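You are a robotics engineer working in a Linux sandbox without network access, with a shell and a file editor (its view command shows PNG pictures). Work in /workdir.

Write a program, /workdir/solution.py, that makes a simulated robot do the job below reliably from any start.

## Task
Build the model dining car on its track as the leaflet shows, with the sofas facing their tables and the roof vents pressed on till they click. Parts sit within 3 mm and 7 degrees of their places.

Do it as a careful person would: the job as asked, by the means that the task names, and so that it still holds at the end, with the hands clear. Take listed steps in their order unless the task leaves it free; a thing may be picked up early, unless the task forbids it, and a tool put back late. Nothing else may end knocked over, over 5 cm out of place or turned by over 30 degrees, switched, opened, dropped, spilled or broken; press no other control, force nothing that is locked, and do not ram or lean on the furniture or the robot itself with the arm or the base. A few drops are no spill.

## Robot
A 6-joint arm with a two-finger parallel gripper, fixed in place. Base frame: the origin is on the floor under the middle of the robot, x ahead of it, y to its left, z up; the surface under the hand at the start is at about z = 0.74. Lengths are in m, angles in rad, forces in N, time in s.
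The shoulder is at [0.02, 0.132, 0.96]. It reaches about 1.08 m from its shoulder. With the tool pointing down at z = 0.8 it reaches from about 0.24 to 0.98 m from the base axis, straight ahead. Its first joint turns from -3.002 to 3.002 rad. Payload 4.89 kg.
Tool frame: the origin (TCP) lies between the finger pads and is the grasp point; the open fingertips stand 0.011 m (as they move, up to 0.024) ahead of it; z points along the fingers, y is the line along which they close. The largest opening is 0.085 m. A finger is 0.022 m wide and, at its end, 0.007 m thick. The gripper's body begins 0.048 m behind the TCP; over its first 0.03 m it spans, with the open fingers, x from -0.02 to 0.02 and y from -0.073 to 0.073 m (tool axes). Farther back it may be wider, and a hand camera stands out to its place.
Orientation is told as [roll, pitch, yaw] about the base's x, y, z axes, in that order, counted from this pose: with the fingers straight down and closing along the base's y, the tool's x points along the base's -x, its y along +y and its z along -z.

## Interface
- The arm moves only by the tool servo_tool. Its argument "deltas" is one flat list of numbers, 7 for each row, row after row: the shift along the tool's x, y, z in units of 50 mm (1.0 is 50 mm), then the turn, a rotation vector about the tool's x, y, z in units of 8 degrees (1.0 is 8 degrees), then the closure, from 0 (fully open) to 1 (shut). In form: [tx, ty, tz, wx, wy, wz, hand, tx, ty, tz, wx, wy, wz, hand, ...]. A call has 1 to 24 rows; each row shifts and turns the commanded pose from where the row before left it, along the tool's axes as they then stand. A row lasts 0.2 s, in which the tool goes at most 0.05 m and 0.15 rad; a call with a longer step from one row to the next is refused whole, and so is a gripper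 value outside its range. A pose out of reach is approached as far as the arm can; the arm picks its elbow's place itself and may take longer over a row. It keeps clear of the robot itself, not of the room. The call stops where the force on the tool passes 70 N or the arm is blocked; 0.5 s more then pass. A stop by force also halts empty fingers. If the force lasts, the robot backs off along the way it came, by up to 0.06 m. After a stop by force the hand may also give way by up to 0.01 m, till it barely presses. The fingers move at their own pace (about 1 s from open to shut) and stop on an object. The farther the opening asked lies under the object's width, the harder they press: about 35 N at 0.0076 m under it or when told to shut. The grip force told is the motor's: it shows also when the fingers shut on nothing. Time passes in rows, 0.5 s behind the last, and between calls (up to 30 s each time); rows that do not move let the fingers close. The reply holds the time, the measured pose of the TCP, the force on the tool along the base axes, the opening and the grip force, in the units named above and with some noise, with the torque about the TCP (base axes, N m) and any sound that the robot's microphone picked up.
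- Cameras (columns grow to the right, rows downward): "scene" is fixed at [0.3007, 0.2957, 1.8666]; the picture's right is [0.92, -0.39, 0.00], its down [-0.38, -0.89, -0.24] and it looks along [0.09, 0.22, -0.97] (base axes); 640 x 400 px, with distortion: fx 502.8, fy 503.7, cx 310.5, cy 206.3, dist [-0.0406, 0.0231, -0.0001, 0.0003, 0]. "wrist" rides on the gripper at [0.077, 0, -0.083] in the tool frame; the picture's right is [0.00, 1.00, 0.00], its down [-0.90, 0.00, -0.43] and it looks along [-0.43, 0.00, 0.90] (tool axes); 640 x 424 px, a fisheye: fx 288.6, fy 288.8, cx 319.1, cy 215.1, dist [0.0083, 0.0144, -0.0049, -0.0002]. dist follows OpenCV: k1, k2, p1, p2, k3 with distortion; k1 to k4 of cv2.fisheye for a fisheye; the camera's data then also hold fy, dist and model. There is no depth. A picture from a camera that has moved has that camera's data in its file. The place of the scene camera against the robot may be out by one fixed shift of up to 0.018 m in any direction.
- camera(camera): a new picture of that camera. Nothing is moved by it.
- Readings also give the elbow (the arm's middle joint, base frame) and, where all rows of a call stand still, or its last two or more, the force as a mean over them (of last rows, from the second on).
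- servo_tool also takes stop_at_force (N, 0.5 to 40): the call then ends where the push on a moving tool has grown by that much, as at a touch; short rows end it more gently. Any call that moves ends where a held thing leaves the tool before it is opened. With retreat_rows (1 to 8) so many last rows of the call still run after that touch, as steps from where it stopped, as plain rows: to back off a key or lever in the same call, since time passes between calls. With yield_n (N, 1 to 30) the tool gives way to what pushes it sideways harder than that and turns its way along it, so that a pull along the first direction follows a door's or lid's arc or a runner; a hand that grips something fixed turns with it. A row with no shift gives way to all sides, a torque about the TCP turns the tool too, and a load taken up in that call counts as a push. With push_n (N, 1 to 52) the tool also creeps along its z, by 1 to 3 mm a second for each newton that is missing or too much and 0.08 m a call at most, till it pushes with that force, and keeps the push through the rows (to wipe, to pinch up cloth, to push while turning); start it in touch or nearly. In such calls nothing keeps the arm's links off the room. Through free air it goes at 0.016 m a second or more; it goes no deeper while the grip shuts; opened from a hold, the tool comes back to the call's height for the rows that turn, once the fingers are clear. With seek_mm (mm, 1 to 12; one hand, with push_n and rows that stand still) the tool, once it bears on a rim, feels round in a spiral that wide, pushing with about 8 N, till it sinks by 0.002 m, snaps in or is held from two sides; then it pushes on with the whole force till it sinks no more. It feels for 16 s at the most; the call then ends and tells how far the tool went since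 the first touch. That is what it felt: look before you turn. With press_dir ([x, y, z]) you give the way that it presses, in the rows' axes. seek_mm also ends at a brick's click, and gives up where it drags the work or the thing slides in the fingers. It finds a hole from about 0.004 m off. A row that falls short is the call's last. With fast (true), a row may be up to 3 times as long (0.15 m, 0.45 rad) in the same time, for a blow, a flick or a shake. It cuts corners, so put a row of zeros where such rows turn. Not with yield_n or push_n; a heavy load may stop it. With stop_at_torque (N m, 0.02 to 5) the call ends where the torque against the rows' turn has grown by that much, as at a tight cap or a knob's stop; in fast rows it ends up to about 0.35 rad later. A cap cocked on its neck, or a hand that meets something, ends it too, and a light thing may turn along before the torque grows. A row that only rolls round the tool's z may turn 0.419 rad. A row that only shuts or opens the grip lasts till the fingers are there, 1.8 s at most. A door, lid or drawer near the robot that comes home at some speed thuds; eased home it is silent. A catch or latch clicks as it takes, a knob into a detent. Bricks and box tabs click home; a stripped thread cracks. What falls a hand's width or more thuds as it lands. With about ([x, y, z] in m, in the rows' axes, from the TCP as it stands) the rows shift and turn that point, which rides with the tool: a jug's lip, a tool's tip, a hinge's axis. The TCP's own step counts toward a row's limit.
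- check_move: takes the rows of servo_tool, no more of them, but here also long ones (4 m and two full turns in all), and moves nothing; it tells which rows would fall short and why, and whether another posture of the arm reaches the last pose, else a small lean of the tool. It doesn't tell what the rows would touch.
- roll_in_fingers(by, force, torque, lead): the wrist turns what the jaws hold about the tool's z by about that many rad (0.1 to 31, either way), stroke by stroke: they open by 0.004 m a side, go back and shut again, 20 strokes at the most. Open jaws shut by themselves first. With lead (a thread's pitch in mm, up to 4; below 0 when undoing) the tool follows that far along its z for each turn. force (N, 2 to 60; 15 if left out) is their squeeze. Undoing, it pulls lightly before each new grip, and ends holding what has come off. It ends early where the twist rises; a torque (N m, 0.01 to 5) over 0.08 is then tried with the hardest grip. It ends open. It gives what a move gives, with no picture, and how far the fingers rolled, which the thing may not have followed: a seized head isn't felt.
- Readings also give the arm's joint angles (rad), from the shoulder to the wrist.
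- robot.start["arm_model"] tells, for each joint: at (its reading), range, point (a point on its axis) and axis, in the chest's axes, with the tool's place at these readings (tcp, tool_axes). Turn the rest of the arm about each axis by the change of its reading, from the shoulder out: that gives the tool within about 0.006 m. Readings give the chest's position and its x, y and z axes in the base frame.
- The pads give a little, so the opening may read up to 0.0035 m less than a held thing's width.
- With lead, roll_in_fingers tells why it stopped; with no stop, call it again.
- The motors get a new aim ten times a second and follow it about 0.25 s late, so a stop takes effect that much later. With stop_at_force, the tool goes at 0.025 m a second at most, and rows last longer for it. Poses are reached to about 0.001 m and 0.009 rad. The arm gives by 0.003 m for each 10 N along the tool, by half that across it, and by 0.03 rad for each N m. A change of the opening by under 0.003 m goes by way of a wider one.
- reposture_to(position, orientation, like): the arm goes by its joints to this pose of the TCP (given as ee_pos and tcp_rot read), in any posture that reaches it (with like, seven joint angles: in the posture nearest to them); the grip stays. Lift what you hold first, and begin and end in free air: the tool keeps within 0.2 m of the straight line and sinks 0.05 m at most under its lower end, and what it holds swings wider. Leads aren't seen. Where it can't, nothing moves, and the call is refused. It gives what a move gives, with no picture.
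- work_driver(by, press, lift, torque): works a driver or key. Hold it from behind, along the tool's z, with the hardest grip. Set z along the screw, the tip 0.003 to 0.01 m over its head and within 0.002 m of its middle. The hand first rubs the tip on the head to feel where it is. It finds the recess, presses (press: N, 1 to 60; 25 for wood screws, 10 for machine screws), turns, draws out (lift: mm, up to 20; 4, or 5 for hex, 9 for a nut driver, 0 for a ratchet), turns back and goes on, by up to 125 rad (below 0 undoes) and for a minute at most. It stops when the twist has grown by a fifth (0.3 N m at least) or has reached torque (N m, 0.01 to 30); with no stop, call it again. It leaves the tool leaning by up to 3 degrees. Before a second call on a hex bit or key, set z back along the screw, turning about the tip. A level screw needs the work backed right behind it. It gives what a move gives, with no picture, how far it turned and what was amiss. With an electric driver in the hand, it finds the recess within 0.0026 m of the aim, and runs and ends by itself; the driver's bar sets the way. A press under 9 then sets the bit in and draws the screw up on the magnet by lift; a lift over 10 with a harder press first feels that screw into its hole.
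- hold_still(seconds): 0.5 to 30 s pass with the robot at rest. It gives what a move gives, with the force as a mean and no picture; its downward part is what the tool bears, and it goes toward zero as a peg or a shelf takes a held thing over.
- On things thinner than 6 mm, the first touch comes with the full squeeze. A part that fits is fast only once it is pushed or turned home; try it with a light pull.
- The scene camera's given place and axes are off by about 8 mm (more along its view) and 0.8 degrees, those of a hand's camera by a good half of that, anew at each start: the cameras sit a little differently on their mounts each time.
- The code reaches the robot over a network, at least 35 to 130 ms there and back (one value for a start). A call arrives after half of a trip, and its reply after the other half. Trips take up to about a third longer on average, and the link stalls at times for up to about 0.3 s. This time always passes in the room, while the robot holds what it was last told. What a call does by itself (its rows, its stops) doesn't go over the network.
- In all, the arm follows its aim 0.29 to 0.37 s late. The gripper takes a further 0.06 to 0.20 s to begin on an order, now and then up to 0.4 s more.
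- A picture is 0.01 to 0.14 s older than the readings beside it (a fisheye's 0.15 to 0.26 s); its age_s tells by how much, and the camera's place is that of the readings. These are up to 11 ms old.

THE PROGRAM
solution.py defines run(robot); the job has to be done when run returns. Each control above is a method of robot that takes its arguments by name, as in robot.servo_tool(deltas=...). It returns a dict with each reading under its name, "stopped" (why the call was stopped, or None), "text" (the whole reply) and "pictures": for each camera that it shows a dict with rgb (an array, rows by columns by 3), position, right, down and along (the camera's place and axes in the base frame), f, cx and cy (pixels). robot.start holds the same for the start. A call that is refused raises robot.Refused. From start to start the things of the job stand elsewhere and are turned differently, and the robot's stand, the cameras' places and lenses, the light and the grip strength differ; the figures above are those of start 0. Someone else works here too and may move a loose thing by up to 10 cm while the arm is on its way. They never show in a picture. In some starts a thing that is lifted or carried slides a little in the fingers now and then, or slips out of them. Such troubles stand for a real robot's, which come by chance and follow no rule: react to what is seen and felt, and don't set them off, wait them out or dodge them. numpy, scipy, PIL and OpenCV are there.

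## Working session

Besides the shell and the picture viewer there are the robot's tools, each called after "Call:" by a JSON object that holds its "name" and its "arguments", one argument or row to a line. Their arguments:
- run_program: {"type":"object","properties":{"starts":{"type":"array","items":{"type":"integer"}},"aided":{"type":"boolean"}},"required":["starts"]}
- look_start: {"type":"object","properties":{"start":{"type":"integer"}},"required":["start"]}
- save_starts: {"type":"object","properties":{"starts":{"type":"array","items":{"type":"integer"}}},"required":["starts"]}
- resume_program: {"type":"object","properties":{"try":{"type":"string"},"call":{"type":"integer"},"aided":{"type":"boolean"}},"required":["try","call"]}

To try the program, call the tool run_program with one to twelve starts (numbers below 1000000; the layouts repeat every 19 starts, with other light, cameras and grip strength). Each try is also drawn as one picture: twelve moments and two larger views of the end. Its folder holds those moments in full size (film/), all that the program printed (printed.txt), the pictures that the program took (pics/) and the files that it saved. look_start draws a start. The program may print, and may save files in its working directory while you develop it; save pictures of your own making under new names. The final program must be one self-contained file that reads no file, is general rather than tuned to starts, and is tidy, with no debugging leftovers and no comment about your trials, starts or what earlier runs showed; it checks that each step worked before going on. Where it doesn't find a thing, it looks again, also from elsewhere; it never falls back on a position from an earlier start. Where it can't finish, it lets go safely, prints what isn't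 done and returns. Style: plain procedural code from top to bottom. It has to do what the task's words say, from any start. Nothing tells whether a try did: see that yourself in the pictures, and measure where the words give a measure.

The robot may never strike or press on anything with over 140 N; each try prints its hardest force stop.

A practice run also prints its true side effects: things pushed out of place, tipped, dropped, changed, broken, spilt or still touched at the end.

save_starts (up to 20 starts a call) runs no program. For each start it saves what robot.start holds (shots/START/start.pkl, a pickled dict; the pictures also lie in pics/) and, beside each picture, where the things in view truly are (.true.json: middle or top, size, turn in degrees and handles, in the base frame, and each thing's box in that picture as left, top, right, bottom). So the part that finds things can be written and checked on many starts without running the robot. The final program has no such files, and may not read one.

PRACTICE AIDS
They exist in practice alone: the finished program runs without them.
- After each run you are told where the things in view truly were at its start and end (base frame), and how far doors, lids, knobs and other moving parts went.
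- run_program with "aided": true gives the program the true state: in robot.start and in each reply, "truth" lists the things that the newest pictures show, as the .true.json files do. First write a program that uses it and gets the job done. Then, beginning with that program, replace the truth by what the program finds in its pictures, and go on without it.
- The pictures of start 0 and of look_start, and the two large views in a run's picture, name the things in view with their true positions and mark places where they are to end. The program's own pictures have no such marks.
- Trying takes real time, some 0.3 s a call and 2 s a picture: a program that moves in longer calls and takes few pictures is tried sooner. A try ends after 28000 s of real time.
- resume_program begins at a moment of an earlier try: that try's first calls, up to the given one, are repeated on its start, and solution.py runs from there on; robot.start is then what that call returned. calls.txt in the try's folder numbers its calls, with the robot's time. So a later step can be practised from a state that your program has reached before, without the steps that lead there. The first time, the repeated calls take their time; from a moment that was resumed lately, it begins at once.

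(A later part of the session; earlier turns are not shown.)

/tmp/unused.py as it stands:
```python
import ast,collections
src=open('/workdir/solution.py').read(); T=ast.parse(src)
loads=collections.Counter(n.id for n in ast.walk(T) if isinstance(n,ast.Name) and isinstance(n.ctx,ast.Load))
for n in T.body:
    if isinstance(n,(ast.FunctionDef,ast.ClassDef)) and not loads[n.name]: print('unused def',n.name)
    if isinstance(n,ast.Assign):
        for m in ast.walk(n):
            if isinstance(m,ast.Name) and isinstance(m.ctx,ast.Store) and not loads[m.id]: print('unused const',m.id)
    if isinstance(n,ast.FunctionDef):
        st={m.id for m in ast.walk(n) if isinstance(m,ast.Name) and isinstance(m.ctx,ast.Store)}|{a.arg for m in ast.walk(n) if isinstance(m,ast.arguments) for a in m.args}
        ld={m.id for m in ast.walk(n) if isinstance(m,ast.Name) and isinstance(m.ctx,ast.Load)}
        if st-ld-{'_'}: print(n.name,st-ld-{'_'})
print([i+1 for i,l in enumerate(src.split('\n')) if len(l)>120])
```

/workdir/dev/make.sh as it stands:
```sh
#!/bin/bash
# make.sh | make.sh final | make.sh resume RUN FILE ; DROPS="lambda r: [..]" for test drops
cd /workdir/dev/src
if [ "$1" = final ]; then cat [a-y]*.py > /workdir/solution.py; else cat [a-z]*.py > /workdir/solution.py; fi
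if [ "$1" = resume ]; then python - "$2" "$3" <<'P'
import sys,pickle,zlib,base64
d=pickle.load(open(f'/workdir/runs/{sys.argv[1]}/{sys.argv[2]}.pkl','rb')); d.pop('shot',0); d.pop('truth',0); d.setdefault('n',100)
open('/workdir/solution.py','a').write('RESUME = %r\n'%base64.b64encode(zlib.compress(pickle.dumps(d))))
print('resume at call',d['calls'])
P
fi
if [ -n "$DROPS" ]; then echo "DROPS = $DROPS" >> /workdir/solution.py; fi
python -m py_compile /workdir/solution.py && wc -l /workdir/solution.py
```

Call:
{"name": "run_program", "arguments": {
  "starts": [159,160,161,164,167,168,169,170,171,172],
  "aided": true
}}

```text
start 159: the program ran to its end; ended at 1466 s after 643 calls; force stops 0; side effects: none; picture: runs/044_start159/film.png
truly, at the start (base frame, m): bogie middle [0.154, 0.586, 0.755], turned -92.0 degrees; bogie middle [0.511, 0.247, 0.755], turned 162.0 degrees; carriage floor middle [0.35, 0.421, 0.781], turned -45.0 degrees; model sofa middle [0.246, 0.668, 0.754], turned -71.0 degrees; model sofa middle [0.029, 0.713, 0.754], turned -76.0 degrees; model sofa middle [0.382, 0.302, 0.754], turned 35.0 degrees; model sofa middle [0.63, 0.134, 0.754], turned -124.0 degrees; model table middle [0.399, 0.876, 0.75], turned -84.0 degrees; model table middle [0.305, 0.948, 0.75], turned -21.0 degrees; model counter middle [0.399, 0.664, 0.759], turned 161.0 degrees; carriage end middle [0.593, 0.333, 0.765], turned -93.0 degrees; carriage end middle [0.83, 0.435, 0.765], turned 95.0 degrees; window wall middle [0.251, 0.797, 0.771], turned -45.0 degrees; window wall middle [0.286, 0.832, 0.771], turned -45.0 degrees; carriage roof middle [0.596, 0.53, 0.748], turned 129.0 degrees; roof vent middle [0.698, 0.279, 0.747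], turned 37.0 degrees
truly, at the end (base frame, m): carriage floor middle [0.435, 0.506, 0.824], turned -45.0 degrees; carriage end middle [0.534, 0.407, 0.818], turned -45.0 degrees; carriage end middle [0.335, 0.604, 0.818], turned 136.0 degrees; carriage roof middle [0.435, 0.505, 0.85], turned -45.0 degrees; roof vent middle [0.532, 0.409, 0.866], turned 142.0 degrees; roof vent middle [0.337, 0.602, 0.866], turned 93.0 degrees; track plinth middle [0.435, 0.506, 0.756], turned -45.0 degrees; slotted rack middle [0.268, 0.814, 0.75], turned -45.0 degrees; leaflet middle [0.72, 0.708, 0.873], turned -38.0 degrees
The floor: it slipped out of the fingers.
The sofa: it slipped out of the fingers.
The wall: it slipped out of the fingers.
The dining car is built.

start 160: the program ran to its end; ended at 1465 s after 673 calls; force stops 0; side effects: none; picture: runs/044_start160/film.png
truly, at the start (base frame, m): bogie middle [0.334, 0.638, 0.755], turned 154.0 degrees; bogie middle [0.664, 0.175, 0.755], turned 60.0 degrees; carriage floor middle [0.442, 0.37, 0.781], turned -48.0 degrees; model sofa middle [0.153, 0.8, 0.754], turned 116.0 degrees; model sofa middle [0.288, 0.763, 0.754], turned -143.0 degrees; model sofa middle [0.916, 0.35, 0.754], turned -16.0 degrees; model sofa middle [0.753, 0.33, 0.754], turned 64.0 degrees; model table middle [0.204, 0.623, 0.75], turned 168.0 degrees; model table middle [0.165, 0.584, 0.75], turned 53.0 degrees; model counter middle [0.281, 0.483, 0.759], turned -122.0 degrees; carriage end middle [0.79, 0.205, 0.765], turned -106.0 degrees; carriage end middle [0.837, 0.385, 0.765], turned 169.0 degrees; window wall middle [0.363, 0.802, 0.771], turned -42.0 degrees; window wall middle [0.396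, 0.839, 0.771], turned -42.0 degrees; carriage roof middle [0.656, 0.535, 0.748], turned -46.0 degrees; roof vent middle [0.718, 0.125, 0.747], turned 105.0 degrees
truly, at the end (base frame, m): carriage floor middle [0.54, 0.471, 0.824], turned -45.0 degrees; carriage end middle [0.441, 0.57, 0.818], turned 136.0 degrees; carriage end middle [0.64, 0.373, 0.818], turned -45.0 degrees; carriage roof middle [0.54, 0.471, 0.85], turned -44.0 degrees; roof vent middle [0.443, 0.568, 0.866], turned 57.0 degrees; roof vent middle [0.638, 0.375, 0.866], turned -58.0 degrees; track plinth middle [0.541, 0.47, 0.756], turned -45.0 degrees; slotted rack middle [0.379, 0.821, 0.75], turned -42.0 degrees; leaflet middle [0.763, 0.691, 0.873], turned -47.0 degrees
The floor: it slipped out of the fingers.
The wall: it slipped out of the fingers.
The dining car is built.

start 161: the program ran to its end; ended at 1593 s after 707 calls; force stops 0; side effects: none; picture: runs/044_start161/film.png
truly, at the start (base frame, m): bogie middle [0.131, 0.547, 0.755], turned -155.0 degrees; bogie middle [0.628, 0.101, 0.755], turned 68.0 degrees; carriage floor middle [0.326, 0.291, 0.781], turned -43.0 degrees; model sofa middle [0.172, 0.485, 0.754], turned 77.0 degrees; model sofa middle [0.094, 0.747, 0.754], turned 50.0 degrees; model sofa middle [0.747, 0.28, 0.754], turned -4.0 degrees; model sofa middle [0.369, 0.363, 0.754], turned -88.0 degrees; model table middle [0.022, 0.63, 0.75], turned -80.0 degrees; model table middle [0.299, 0.446, 0.75], turned 102.0 degrees; model counter middle [0.356, 0.839, 0.759], turned 58.0 degrees; carriage end middle [0.841, 0.404, 0.765], turned -138.0 degrees; carriage end middle [0.717, 0.218, 0.765], turned -167.0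 degrees; window wall middle [0.265, 0.727, 0.771], turned -43.0 degrees; window wall middle [0.299, 0.764, 0.771], turned -43.0 degrees; carriage roof middle [0.558, 0.466, 0.748], turned -43.0 degrees; roof vent middle [0.502, 0.113, 0.747], turned 104.0 degrees
truly, at the end (base frame, m): carriage floor middle [0.436, 0.434, 0.824], turned -45.0 degrees; carriage end middle [0.337, 0.533, 0.818], turned 136.0 degrees; window wall middle [0.419, 0.418, 0.818], turned -45.0 degrees; carriage roof middle [0.436, 0.434, 0.85], turned -45.0 degrees; roof vent middle [0.533, 0.337, 0.866], turned -120.0 degrees; roof vent middle [0.338, 0.531, 0.866], turned -8.0 degrees; track plinth middle [0.435, 0.435, 0.756], turned -45.0 degrees; slotted rack middle [0.282, 0.746, 0.75], turned -43.0 degrees; leaflet middle [0.583, 0.702, 0.873], turned -44.0 degrees
The floor: it slipped out of the fingers.
The counter: it could not be taken.
The wall: it slipped out of the fingers.
A sofa is no longer in its place.
A sofa is no longer in its place.
The dining car is built.

start 164: the program ran to its end; ended at 1573 s after 689 calls; force stops 0; side effects: none; picture: runs/044_start164/film.png
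truly, at the start (base frame, m): bogie middle [0.179, 0.637, 0.755], turned -41.0 degrees; bogie middle [0.488, 0.336, 0.755], turned -126.0 degrees; carriage floor middle [0.354, 0.51, 0.781], turned -50.0 degrees; model sofa middle [0.288, 0.759, 0.754], turned 34.0 degrees; model sofa middle [0.19, 0.731, 0.754], turned -173.0 degrees; model sofa middle [0.333, 0.433, 0.754], turned 50.0 degrees; model sofa middle [0.701, 0.396, 0.754], turned 126.0 degrees; model table middle [0.184, 0.831, 0.75], turned -9.0 degrees; model table middle [0.499, 0.882, 0.75], turned 33.0 degrees; model counter middle [0.228, 0.504, 0.759], turned 76.0 degrees; carriage end middle [0.62, 0.396, 0.765], turned -26.0 degrees; carriage end middle [0.738, 0.226, 0.765], turned -165.0 degrees; window wall middle [0.286, 0.849, 0.771], turned -45.0 degrees; window wall middle [0.322, 0.884, 0.771], turned -45.0 degrees; carriage roof middle [0.601, 0.595, 0.748], turned 139.0 degrees; roof vent middle [0.601, 0.266, 0.747], turned 31.0 degrees
truly, at the end (base frame, m): carriage floor middle [0.433, 0.576, 0.824], turned 135.0 degrees; carriage end middle [0.531, 0.477, 0.818], turned -45.0 degrees; carriage end middle [0.334, 0.675, 0.818], turned 134.0 degrees; window wall middle [0.416, 0.56, 0.818], turned -45.0 degrees; carriage roof middle [0.433, 0.577, 0.85], turned 135.0 degrees; roof vent middle [0.336, 0.674, 0.866], turned -11.0 degrees; roof vent middle [0.531, 0.479, 0.866], turned 118.0 degrees; track plinth middle [0.435, 0.576, 0.756], turned -45.0 degrees; slotted rack middle [0.304, 0.867, 0.75], turned -45.0 degrees; leaflet middle [0.735, 0.737, 0.873], turned -48.0 degrees
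The floor: it slipped out of the fingers.
The floor: it could not be taken.
The floor: it could not be taken.
The floor: it could not be taken.
The table: it could not be taken.
The wall: it slipped out of the fingers.
The dining car is built.

start 167: the program ran to its end; ended at 1630 s after 725 calls; force stops 0; side effects: none; picture: runs/044_start167/film.png
truly, at the start (base frame, m): bogie middle [0.23, 0.574, 0.755], turned -25.0 degrees; bogie middle [0.89, 0.394, 0.755], turned -156.0 degrees; carriage floor middle [0.426, 0.398, 0.781], turned 120.0 degrees; model sofa middle [0.21, 0.728, 0.754], turned 111.0 degrees; model sofa middle [0.481, 0.946, 0.754], turned -75.0 degrees; model sofa middle [0.692, 0.236, 0.754], turned -55.0 degrees; model sofa middle [0.678, 0.085, 0.754], turned 174.0 degrees; model table middle [0.469, 0.725, 0.75], turned -152.0 degrees; model table middle [0.294, 0.635, 0.75], turned -112.0 degrees; model counter middle [0.331, 0.675, 0.759], turned 60.0 degrees; carriage end middle [0.572, 0.209, 0.765], turned -145.0 degrees; carriage end middle [0.744, 0.298, 0.765], turned -61.0 degrees; window wall middle [0.3, 0.81, 0.771], turned -37.0 degrees; window wall middle [0.33, 0.85, 0.771], turned -37.0 degrees; carriage roof middle [0.65, 0.558, 0.748], turned -45.0 degrees; roof vent middle [0.678, 0.365, 0.747], turned 92.0 degrees
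truly, at the end (base frame, m): carriage floor middle [0.506, 0.506, 0.824], turned 135.0 degrees; carriage end middle [0.407, 0.605, 0.818], turned 135.0 degrees; carriage end middle [0.604, 0.406, 0.818], turned -45.0 degrees; window wall middle [0.488, 0.489, 0.818], turned -45.0 degrees; carriage roof middle [0.505, 0.506, 0.85], turned -45.0 degrees; roof vent middle [0.603, 0.408, 0.866], turned 108.0 degrees; roof vent middle [0.409, 0.603, 0.866], turned 123.0 degrees; track plinth middle [0.506, 0.506, 0.756], turned -45.0 degrees; slotted rack middle [0.315, 0.83, 0.75], turned -37.0 degrees; leaflet middle [0.693, 0.778, 0.873], turned -47.0 degrees
The floor: it slipped out of the fingers.
The floor: it slipped out of the fingers.
The wall: it slipped out of the fingers.
The wall: it slipped out of the fingers.
The wall: it slipped out of the fingers.
The wall: it could not be taken.
The wall: it does not seem to sit right.
The dining car is built.

start 168: the program ran to its end; ended at 1635 s after 738 calls; force stops 0; side effects: none; picture: runs/044_start168/film.png
truly, at the start (base frame, m): bogie middle [0.504, 0.443, 0.755], turned -97.0 degrees; bogie middle [0.444, -0.228, 0.755], turned -114.0 degrees; carriage floor middle [0.459, 0.08, 0.781], turned -85.0 degrees; model sofa middle [0.506, 0.347, 0.754], turned 115.0 degrees; model sofa middle [0.39, 0.27, 0.754], turned -40.0 degrees; model sofa middle [0.572, -0.309, 0.754], turned -51.0 degrees; model sofa middle [0.428, -0.134, 0.754], turned 70.0 degrees; model table middle [0.447, 0.355, 0.75], turned -164.0 degrees; model table middle [0.38, 0.075, 0.75], turned -127.0 degrees; model counter middle [0.437, 0.537, 0.759], turned -1.0 degrees; carriage end middle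 [0.483, -0.322, 0.765], turned 25.0 degrees; carriage end middle [0.635, -0.222, 0.765], turned -174.0 degrees; window wall middle [0.659, 0.395, 0.771], turned -86.0 degrees; window wall middle [0.709, 0.398, 0.771], turned -86.0 degrees; carriage roof middle [0.659, 0.057, 0.748], turned -91.0 degrees; roof vent middle [0.697, -0.139, 0.747], turned 70.0 degrees
truly, at the end (base frame, m): carriage floor middle [0.565, 0.099, 0.824], turned -90.0 degrees; carriage end middle [0.564, 0.238, 0.818], turned 90.0 degrees; window wall middle [0.541, 0.098, 0.818], turned 90.0 degrees; carriage roof middle [0.565, 0.1, 0.85], turned -90.0 degrees; roof vent middle [0.565, 0.237, 0.866], turned -106.0 degrees; roof vent middle [0.566, -0.038, 0.866], turned -91.0 degrees; track plinth middle [0.565, 0.1, 0.756], turned -90.0 degrees; slotted rack middle [0.684, 0.397, 0.75], turned -86.0 degrees; leaflet middle [0.894, 0.1, 0.873], turned -96.0 degrees
The bogie: it could not be taken.
The floor: it slipped out of the fingers.
The sofa: it slipped out of the fingers.
The sofa: it slipped out of the fingers.
The wall: it slipped out of the fingers.
The vent: it slipped out of the fingers.
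The dining car is built.

start 169: the program ran to its end; ended at 1336 s after 605 calls; force stops 0; side effects: none; picture: runs/044_start169/film.png
truly, at the start (base frame, m): bogie middle [0.569, 0.527, 0.755], turned 59.0 degrees; bogie middle [0.685, -0.299, 0.755], turned -135.0 degrees; carriage floor middle [0.532, 0.128, 0.781], turned -88.0 degrees; model sofa middle [0.536, 0.655, 0.754], turned 12.0 degrees; model sofa middle [0.576, 0.433, 0.754], turned 126.0 degrees; model sofa middle [0.499, -0.069, 0.754], turned 15.0 degrees; model sofa middle [0.69, -0.086, 0.754], turned -99.0 degrees; model table middle [0.536, 0.367, 0.75], turned -175.0 degrees; model table middle [0.48, 0.54, 0.75], turned -42.0 degrees; model counter middle [0.476, 0.328, 0.759], turned -125.0 degrees; carriage end middle [0.778, -0.14, 0.765], turned -99.0 degrees; carriage end middle [0.508, -0.298, 0.765], turned -21.0 degrees; window wall middle [0.693, 0.523, 0.771], turned -98.0 degrees; window wall middle [0.742, 0.516, 0.771], turned -98.0 degrees; carriage roof middle [0.8, 0.166, 0.748], turned -97.0 degrees; roof vent middle [0.796, -0.022, 0.747], turned 49.0 degrees
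truly, at the end (base frame, m): carriage floor middle [0.666, 0.15, 0.824], turned -90.0 degrees; carriage end middle [0.666, 0.011, 0.818], turned -90.0 degrees; carriage end middle [0.666, 0.29, 0.818], turned 90.0 degrees; window wall middle [0.642, 0.151, 0.818], turned -90.0 degrees; carriage roof middle [0.667, 0.15, 0.85], turned -90.0 degrees; roof vent middle [0.666, 0.012, 0.866], turned 109.0 degrees; roof vent middle [0.666, 0.287, 0.866], turned 74.0 degrees; track plinth middle [0.665, 0.15, 0.756], turned -90.0 degrees; slotted rack middle [0.718, 0.519, 0.75], turned -98.0 degrees; leaflet middle [0.988, 0.241, 0.873], turned -89.0 degrees
The bogie: it slipped out of the fingers.
The floor: it slipped out of the fingers.
The sofa: it could not be taken.
The wall: it slipped out of the fingers.
The dining car is built.

start 170: the program ran to its end; ended at 1840 s after 802 calls; force stops 0; side effects: none; picture: runs/044_start170/film.png
truly, at the start (base frame, m): bogie middle [0.215, 0.69, 0.755], turned 68.0 degrees; bogie middle [0.542, 0.301, 0.755], turned 79.0 degrees; carriage floor middle [0.356, 0.452, 0.781], turned 133.0 degrees; model sofa middle [0.139, 0.967, 0.754], turned -47.0 degrees; model sofa middle [0.077, 0.768, 0.754], turned 71.0 degrees; model sofa middle [0.488, 0.197, 0.754], turned 93.0 degrees; model sofa middle [0.396, 0.294, 0.754], turned -128.0 degrees; model table middle [0.125, 0.817, 0.75], turned -96.0 degrees; model table middle [0.145, 0.652, 0.75], turned 150.0 degrees; model counter middle [0.121, 0.574, 0.759], turned -141.0 degrees; carriage end middle [0.624, 0.442, 0.765], turned -180.0 degrees; carriage end middle [0.68, 0.127, 0.765], turned -146.0 degrees; window wall middle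 [0.26, 0.829, 0.771], turned -44.0 degrees; window wall middle [0.295, 0.865, 0.771], turned -44.0 degrees; carriage roof middle [0.567, 0.622, 0.748], turned -46.0 degrees; roof vent middle [0.709, 0.416, 0.747], turned -105.0 degrees
truly, at the end (base frame, m): carriage floor middle [0.399, 0.541, 0.824], turned 135.0 degrees; carriage end middle [0.498, 0.442, 0.818], turned -46.0 degrees; carriage end middle [0.301, 0.64, 0.818], turned 136.0 degrees; window wall middle [0.383, 0.525, 0.818], turned -45.0 degrees; carriage roof middle [0.399, 0.541, 0.85], turned -45.0 degrees; roof vent middle [0.302, 0.638, 0.866], turned -170.0 degrees; roof vent middle [0.496, 0.443, 0.866], turned 65.0 degrees; track plinth middle [0.4, 0.541, 0.756], turned -45.0 degrees; slotted rack middle [0.278, 0.847, 0.75], turned -44.0 degrees; leaflet middle [0.591, 0.826, 0.873], turned -42.0 degrees
The floor: it slipped out of the fingers.
The wall: it slipped out of the fingers.
The wall: it slipped out of the fingers.
The wall: it slipped out of the fingers.
The wall: it slipped out of the fingers.
The dining car is built.

start 171: the program ran to its end; ended at 1679 s after 739 calls; force stops 0; side effects: none; picture: runs/044_start171/film.png
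truly, at the start (base frame, m): bogie middle [0.188, 0.695, 0.755], turned 7.0 degrees; bogie middle [0.856, 0.302, 0.755], turned -71.0 degrees; carriage floor middle [0.405, 0.365, 0.781], turned 146.0 degrees; model sofa middle [0.309, 0.634, 0.754], turned -124.0 degrees; model sofa middle [0.286, 0.58, 0.754], turned 147.0 degrees; model sofa middle [0.622, 0.254, 0.754], turned -11.0 degrees; model sofa middle [0.657, 0.317, 0.754], turned 159.0 degrees; model table middle [0.378, 0.847, 0.75], turned -158.0 degrees; model table middle [0.251, 0.534, 0.75], turned 142.0 degrees; model counter middle [0.065, 0.66, 0.759], turned 31.0 degrees; carriage end middle [0.598, 0.154, 0.765], turned 78.0 degrees; carriage end middle [0.7, 0.21, 0.765], turned 175.0 degrees; window wall middle [0.304, 0.757, 0.771], turned -45.0 degrees; window wall middle [0.339, 0.792, 0.771], turned -45.0 degrees; carriage roof middle [0.559, 0.544, 0.748], turned -44.0 degrees; roof vent middle [0.673, 0.536, 0.747], turned -158.0 degrees
truly, at the end (base frame, m): carriage floor middle [0.47, 0.471, 0.824], turned 135.0 degrees; carriage end middle [0.37, 0.57, 0.818], turned 135.0 degrees; carriage end middle [0.569, 0.374, 0.818], turned -45.0 degrees; window wall middle [0.452, 0.455, 0.818], turned -45.0 degrees; carriage roof middle [0.469, 0.471, 0.85], turned -44.0 degrees; roof vent middle [0.568, 0.375, 0.866], turned -56.0 degrees; roof vent middle [0.372, 0.568, 0.866], turned 176.0 degrees; track plinth middle [0.47, 0.47, 0.756], turned -45.0 degrees; slotted rack middle [0.322, 0.774, 0.75], turned -45.0 degrees; leaflet middle [0.659, 0.759, 0.873], turned -39.0 degrees
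The floor: it slipped out of the fingers.
The wall: it slipped out of the fingers.
The wall: it could not be taken.
The wall: it could not be taken.
The wall: it could not be taken.
The roof: it could not be taken.
The dining car is built.

start 172: the program ran to its end; ended at 1129 s after 542 calls; force stops 0; side effects: none; picture: runs/044_start172/film.png
truly, at the start (base frame, m): bogie middle [0.503, 0.558, 0.755], turned 48.0 degrees; bogie middle [0.481, -0.216, 0.755], turned 72.0 degrees; carriage floor middle [0.466, 0.073, 0.781], turned -85.0 degrees; model sofa middle [0.508, 0.472, 0.754], turned -134.0 degrees; model sofa middle [0.578, 0.459, 0.754], turned 107.0 degrees; model sofa middle [0.69, -0.256, 0.754], turned 168.0 degrees; model sofa middle [0.551, -0.281, 0.754], turned -44.0 degrees; model table middle [0.523, 0.281, 0.75], turned -135.0 degrees; model table middle [0.453, 0.358, 0.75], turned 13.0 degrees; model counter middle [0.548, 0.407, 0.759], turned 175.0 degrees; carriage end middle [0.613, -0.408, 0.765], turned -69.0 degrees; carriage end middle [0.584, -0.2, 0.765], turned -60.0 degrees; window wall middle [0.727, 0.423, 0.771], turned -95.0 degrees; window wall middle [0.777, 0.418, 0.771], turned -95.0 degrees; carriage roof middle [0.754, 0.05, 0.748], turned -95.0 degrees; roof vent middle [0.613, -0.264, 0.747], turned -11.0 degrees
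truly, at the end (base frame, m): carriage floor middle [0.616, 0.1, 0.824], turned -90.0 degrees; carriage end middle [0.616, 0.239, 0.818], turned 88.0 degrees; carriage roof middle [0.616, 0.101, 0.85], turned -90.0 degrees; roof vent middle [0.615, -0.038, 0.866], turned 108.0 degrees; roof vent middle [0.616, 0.237, 0.866], turned 179.0 degrees; track plinth middle [0.615, 0.1, 0.756], turned -90.0 degrees; slotted rack middle [0.752, 0.421, 0.75], turned -95.0 degrees; leaflet middle [0.937, 0.006, 0.873], turned -95.0 degrees
The floor: it slipped out of the fingers.
The wall: it slipped out of the fingers.
The dining car is built.
```

```bash
cd /workdir; unset DROPS; dev/make.sh final; python /tmp/unused.py; wc -l solution.py; diff <(cat dev/src_038/[a-y]*.py) <(cat dev/src/[a-y]*.py)
```

```text
1955 /workdir/solution.py
unused def run
[]
1955 solution.py
169c169
<     rack=rack(RACK_Y, -RACK_Y), empty_rack=rack(),
---
>     rack=rack(RACK_Y, -RACK_Y), half_rack=rack(RACK_Y), empty_rack=rack(),
172a173,174
> # Parts lie close beside the track, so the rim of its plinth is marked more closely.
> SHAPES['track']['cloud'] = np.vstack([SHAPES['track']['cloud'], *product(range(-172, 173, 4), (44.6, -44.6), [15])])
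257a260,265
> def unshaded(picture):
>     """The picture with its shadows and glints weakened."""
>     image, grey = picture['image'], picture['image'].mean(2, keepdims=True)
>     return dict(picture, image=150 * (image - grey) / (grey + 13) + image / 2)
> 
> 
272a281,292
> def silhouette(cell, picture, thing, colours=None, margin=0):
>     """The pixels that the thing covers, or only its solids of these colours."""
>     mask = np.zeros(picture['labels'].shape, np.uint8)
>     for part in SHAPES[thing['kind']]['solids']:
>         if colours is None or part['colour'] in colours:
>             for corners in part['triangles'] if len(part['triangles']) <= 44 else [part['corners']]:
>                 border = np.linspace(corners, np.roll(corners, 1, axis=0), 6).reshape(-1, 3)
>                 pixels = project(cell, picture, apply(thing['pose'], border))
>                 cv2.fillConvexPoly(mask, cv2.convexHull(pixels.round().astype(np.int32)), 1)
>     return cv2.dilate(mask, None, iterations=margin) > 0
> 
> 
384c404,407
<     """For points on the thing's edges, the edge that the picture shows within reach pixels."""
---
>     """For points on the thing's edges, the edge that the picture shows within reach pixels.
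> 
>     Points right beside a part in hand are left out: its outline would be taken for theirs.
>     """
390a414,416
>     if cell['held'] and cell['held'] is not thing:
>         columns, rows = pixels[use].round().astype(int).T
>         use[use] = ~silhouette(cell, picture, cell['held'], margin=4)[rows, columns]
583a610,611
>             if not cell['held']:
>                 return follow(cell, line(cell['aim'], leg[0], 10) + poses[first + 1:], 0, **options)
703c731
<     """Take a picture, with the hand open, from the first of the views that is free and in reach."""
---
>     """Take a picture from the first of the views that is free and in reach, or from where the arm got to."""
707,709c735,740
<             travel(cell, view)
<             if cell['closure'] > 0.01:
<                 set_opening(cell, 85)
---
>             try:
>                 travel(cell, view)
>                 if cell['closure'] > 0.01:
>                     set_opening(cell, 85)
>             except Mishap as trouble:
>                 print(f'While looking: {trouble}.')
735c766,768
<     return not thing['placed'] and thing['pose'][2, 2] > 0.9999 and abs(thing['pose'][2, 3] - cell['table']) < 0.5
---
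>     """Whether the thing stands on the table the way it is laid out for the job."""
>     upright = thing['pose'][2, 2] > 0.9999 and abs(thing['pose'][2, 3] - cell['table']) < 0.5
>     return upright and thing['kind'] in NEEDED and not thing['placed']
752,763d784
< def silhouette(cell, picture, thing, colours=None, margin=0):
<     """The pixels that the thing covers, or only its solids of these colours."""
<     mask = np.zeros(picture['labels'].shape, np.uint8)
<     for part in SHAPES[thing['kind']]['solids']:
<         if colours is None or part['colour'] in colours:
<             for corners in part['triangles'] if len(part['triangles']) <= 44 else [part['corners']]:
<                 border = np.linspace(corners, np.roll(corners, 1, axis=0), 6).reshape(-1, 3)
<                 pixels = project(cell, picture, apply(thing['pose'], border))
<                 cv2.fillConvexPoly(mask, cv2.convexHull(pixels.round().astype(np.int32)), 1)
<     return cv2.dilate(mask, None, iterations=margin) > 0
< 
< 
789c810
<     full_turn = dict(vent=0.1, sofa=2 * np.pi, end=2 * np.pi).get(kind, np.pi)
---
>     full_turn = dict(vent=0.1, sofa=2 * np.pi, end=2 * np.pi, half_rack=2 * np.pi).get(kind, np.pi)
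823a845,858
> def update_rack(cell, picture, stand):
>     """Find the rack anew if the picture shows that it has been shifted; the walls that stand in it go along."""
>     if colour_share(cell, picture, stand)[0] < 0.2 or refit(cell, picture, stand)[1] > 0.5:
>         return
>     walls = [wall for wall in things_of(cell, 'wall') if wall['pose'][2, 2] > 0.9 and gap_between(wall, stand) < -3]
>     rest = dict(cell, things=[thing for thing in cell['things'] if all(thing is not own for own in (stand, *walls))])
>     view = dict(picture, labels=stray_view(rest, picture, 'rack')['labels'])
>     for found in detect(rest, view, ('empty_rack', 'half_rack', 'rack')[min(len(walls), 2)])[:1]:
>         if colour_share(rest, picture, found)[0] > 0.7:
>             shift = max((pose @ inverse(stand['pose']) for pose in twins_of('rack', found['pose'])), key=np.trace)
>             for thing in (stand, *walls):
>                 thing['pose'] = shift @ thing['pose']
> 
> 
827a863,866
>     sought = dict(NEEDED)
>     for stand in things_of(cell, 'empty_rack', True):
>         update_rack(cell, picture, stand)
>         del sought['rack']
843c882
<     for kind, count in NEEDED.items():
---
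>     for kind, count in sought.items():
944,945c983,984
<     """The picture with its shadows weakened, and with known things of the kind's main colour HIDDEN."""
<     image, labels = picture['image'], picture['labels'].copy()
---
>     """The unshaded picture, with known things of the kind's main colour HIDDEN."""
>     labels = picture['labels'].copy()
951,952c990
<     grey = image.mean(2, keepdims=True)
<     return dict(picture, labels=labels, image=150 * (image - grey) / (grey + 13) + image / 2)
---
>     return dict(unshaded(picture), labels=labels)
1203d1240
<     skews = (0, 0.22, -0.22, 0.44, -0.44) if SHAPES[kind]['radius'] < 50 else (0,)
1207a1245
>         skews = (0, 0.22, -0.22, 0.44, -0.44)[:1 if SHAPES[kind]['radius'] > 50 else 3 if width > 50 else 5]
1234c1272
<     for (width, middle, shifts), side, way, depth in product(spans, (0, np.pi), BOTH, (4, -0.8)):
---
>     for (width, middle, shifts), side, way, depth in product(spans, (0, np.pi), BOTH, (4, -0.2)):
1367a1406,1419
> def measure_closely(cell, thing):
>     """Measure the part just under the fingers once more; False if it isn't there."""
>     picture = photograph(cell)
>     if stands_loose(cell, thing):
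>         fits = [fit_edges(cell, [view], thing, LEVEL, (6, 3, 1.5)) for view in (picture, unshaded(picture))]
>         pose, quality = max(fits, key=lambda fit: fit[1])
>     else:
>         pose, quality = refit(cell, picture, thing)
>     if quality < (0.35 if colour_share(cell, picture, thing)[1] > 0.3 else 0.6):
>         return False
>     thing['pose'] = pose
>     return True
> 
> 
1375,1379c1427,1428
<     picture = photograph(cell)
<     loose = stands_loose(cell, thing)
<     pose, quality = fit_edges(cell, [picture], thing, LEVEL, (6, 3, 1.5)) if loose else refit(cell, picture, thing)
<     if quality > 0.35 and colour_share(cell, picture, thing)[1] > 0.3:
<         thing['pose'], way = pose, [pose @ tool for tool in grip['way']]
---
>     if measure_closely(cell, thing):
>         way = [thing['pose'] @ tool for tool in grip['way']]
1387c1436,1438
<             if (0.9 if grip['rest'] is None else 0.3) * width - 1 < cell['gap'] < width + grip['spares'][-1] - 4:
---
>             may_turn = grip['rest'] is not None and SHAPES[thing['kind']]['radius'] < 50
>             narrowest = max(0.3 * width, width - 16) if may_turn else 0.9 * width
>             if narrowest - 1 < cell['gap'] < width + grip['spares'][-1] - 4:
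1391c1442
<                 thing.update(grip=grip, gap=cell['gap'])
---
>                 thing.update(grip=grip, gap=cell['gap'], hover=20)
1395d1445
<         cell['failed poses'].append(way[0])
1396a1447
>     cell['failed poses'].append(thing['pose'] @ grip['way'][0])
1407a1459,1467
> def give_up_grip(cell, reason):
>     """Let go of a part that has not been lifted, so as to try another grip."""
>     held = cell['held']
>     cell['failed poses'].append(cell['aim'])
>     let_go(cell)
>     lose(cell, held)
>     raise Mishap(reason)
> 
> 
1457c1517
<     on_rack, room, lift = (rack_places(cell), 1.5, 6) if held['kind'] == 'wall' else ([], 8, 0)
---
>     on_rack, room, lift = (rack_places(cell), 1.5, 6) if held['kind'] == 'wall' else ([], 8, 4)
1479,1481c1539,1543
<     if not places:
<         raise Mishap('there is no room to lay it down')
<     return places[0]
---
>     if places:
>         return places[0]
>     if held['pose'][2, 3] < held['grip']['pose'][2, 3] + 5:
>         give_up_grip(cell, 'it cannot be laid down in this grip')
>     raise Mishap('there is no room to lay it down')
1485c1547,1550
<     """Lay the held part on the table, or a wall on the rack, after a look at whether the place is still free."""
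---
>     """Lay the held part on the table, or a wall on the rack, after a look at whether the place is still free.
> 
>     If it touches too early, it may hang lower than reckoned: at the next place, it is let down by feel from higher up.
>     """
1491c1556
<         travel(cell, at(z=20) @ way_down(held, place)[0])
---
>         travel(cell, at(z=held['hover']) @ way_down(held, place)[0])
1493a1559
>         held['hover'] = min(held['hover'] + 10, 50)
1495,1496c1561,1562
<     follow(cell, [at(z=20) @ tool for tool in way_down(held, place)], rest=0, stop_at_force=15)
<     move_up(cell, -26, step=1.5, stop_at_force=3)
---
>     follow(cell, [at(z=held['hover']) @ tool for tool in way_down(held, place)], rest=0, stop_at_force=15)
>     move_up(cell, -held['hover'] - 6, step=1.5, stop_at_force=3)
1534,1537c1600
<         cell['failed poses'].append(cell['aim'])
<         let_go(cell)
<         lose(cell, held)
<         raise Mishap('it is still under the car')
---
>         give_up_grip(cell, 'it is still under the car')
1585a1649
> # The near wall comes first, so that the other one need not be carried over it.
1593c1657
<     ('wall', (0, SLOT_Y, 53, 0)), ('wall', (0, -SLOT_Y, 53, 0)),
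---
>     ('wall', (0, -SLOT_Y, 53, 0)), ('wall', (0, SLOT_Y, 53, 0)),
1605a1670,1675
> def right_and_left(cell, kind):
>     """The poses of the car's two parts of this kind, as they stand for the robot."""
>     poses = [thing['pose'] for thing in things_of(cell, kind, True)]
>     return sorted(poses, key=lambda pose: -pose[:3, 3] @ cell['track']['pose'][:3, 0])
> 
> 
1612c1682
<         return between(*(bogie['pose'][:3, 3] for bogie in things_of(cell, 'bogie', True)), cell['table'] + z)
---
>         return between(*(pose[:3, 3] for pose in right_and_left(cell, 'bogie')), cell['table'] + z)
1614c1684
<         right, left = (end['pose'] for end in things_of(cell, 'end', True))
---
>         right, left = right_and_left(cell, 'end')
1624a1695,1705
> def measure_placed(cell, picture, thing):
>     """Fit a part of the car where it was last seen, else in the middle of its seat; else leave it as it was."""
>     last_seen = thing['pose']
>     for pose in (last_seen, seat_of(cell, *thing['step'])):
>         thing['pose'] = pose
>         thing['pose'], quality = refit(cell, picture, thing)
>         if quality > 0.6:
>             return
>     thing['pose'] = last_seen
> 
> 
1630,1632c1711
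<                 pose, quality = refit(cell, picture, thing)
<                 if quality > 0.6:
<                     thing['pose'] = pose
---
>                 measure_placed(cell, picture, thing)
1644a1724,1740
> def look_down_on(cell, thing):
>     return look_from(cell, [thing['pose'] @ tool_pose((0, 0, 115), yaw) for yaw in (np.pi, 0)])
> 
> 
> def inspect_bogies(cell):
>     """Measure the bogies anew, and the track by them: a floor that has fallen on it may have shifted it."""
>     for bogie in things_of(cell, 'bogie', True):
>         if (picture := look_down_on(cell, bogie)) and colour_share(cell, picture, bogie)[0] > 0.7:
>             last_seen = bogie['pose']
>             fits = [(last_seen, 0.6)]
>             for x, y in product((0, 3, -3), (0, 3, -3, 6, -6, 9, -9)):
>                 bogie['pose'] = last_seen @ at(x, y)
>                 fits.append(fit_edges(cell, [picture], bogie, LEVEL, (4, 2.5, 1.5)))
>             bogie['pose'] = max(fits, key=lambda fit: fit[1])[0]
>     cell['track']['pose'] = between(*(pose[:3, 3] for pose in right_and_left(cell, 'bogie')), cell['table'])
> 
> 
1648c1744,1748
<         if picture := look_from(cell, [end['pose'] @ tool_pose((0, 0, 115), yaw) for yaw in (np.pi, 0)]):
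---
>         if picture := look_down_on(cell, end):
>             in_view, coloured = colour_share(cell, picture, end)
>             if in_view > 0.5 and coloured < 0.3 and 'roof' not in cell['lost']:
>                 cell['things'] = [dict(thing, step=None) for thing in cell['things']]
>                 raise Unfinished('the car has been knocked off its track')
1731a1832,1833
>         if height < -3.3:
>             raise Mishap('it has shifted in the fingers')
1756a1859,1861
>     thing = find_part(cell, kind, seat_of(cell, kind, place))
>     if kind == 'floor' and cell['tries']:
>         inspect_bogies(cell)
1758d1862
<     thing = find_part(cell, kind, seat)
1761a1866,1868
>     if len(cell['failed poses']) > 4:
>         # So many grips have failed that the part is better moved first.
>         grip, cell['failed poses'] = None, []
```

```bash
cd /workdir; cp solution.py dev/solution_045.py; grep -n "debug\|DROPS\|truth\|open(" solution.py | head; python -c "import solution"
```

```text
(no output)
```

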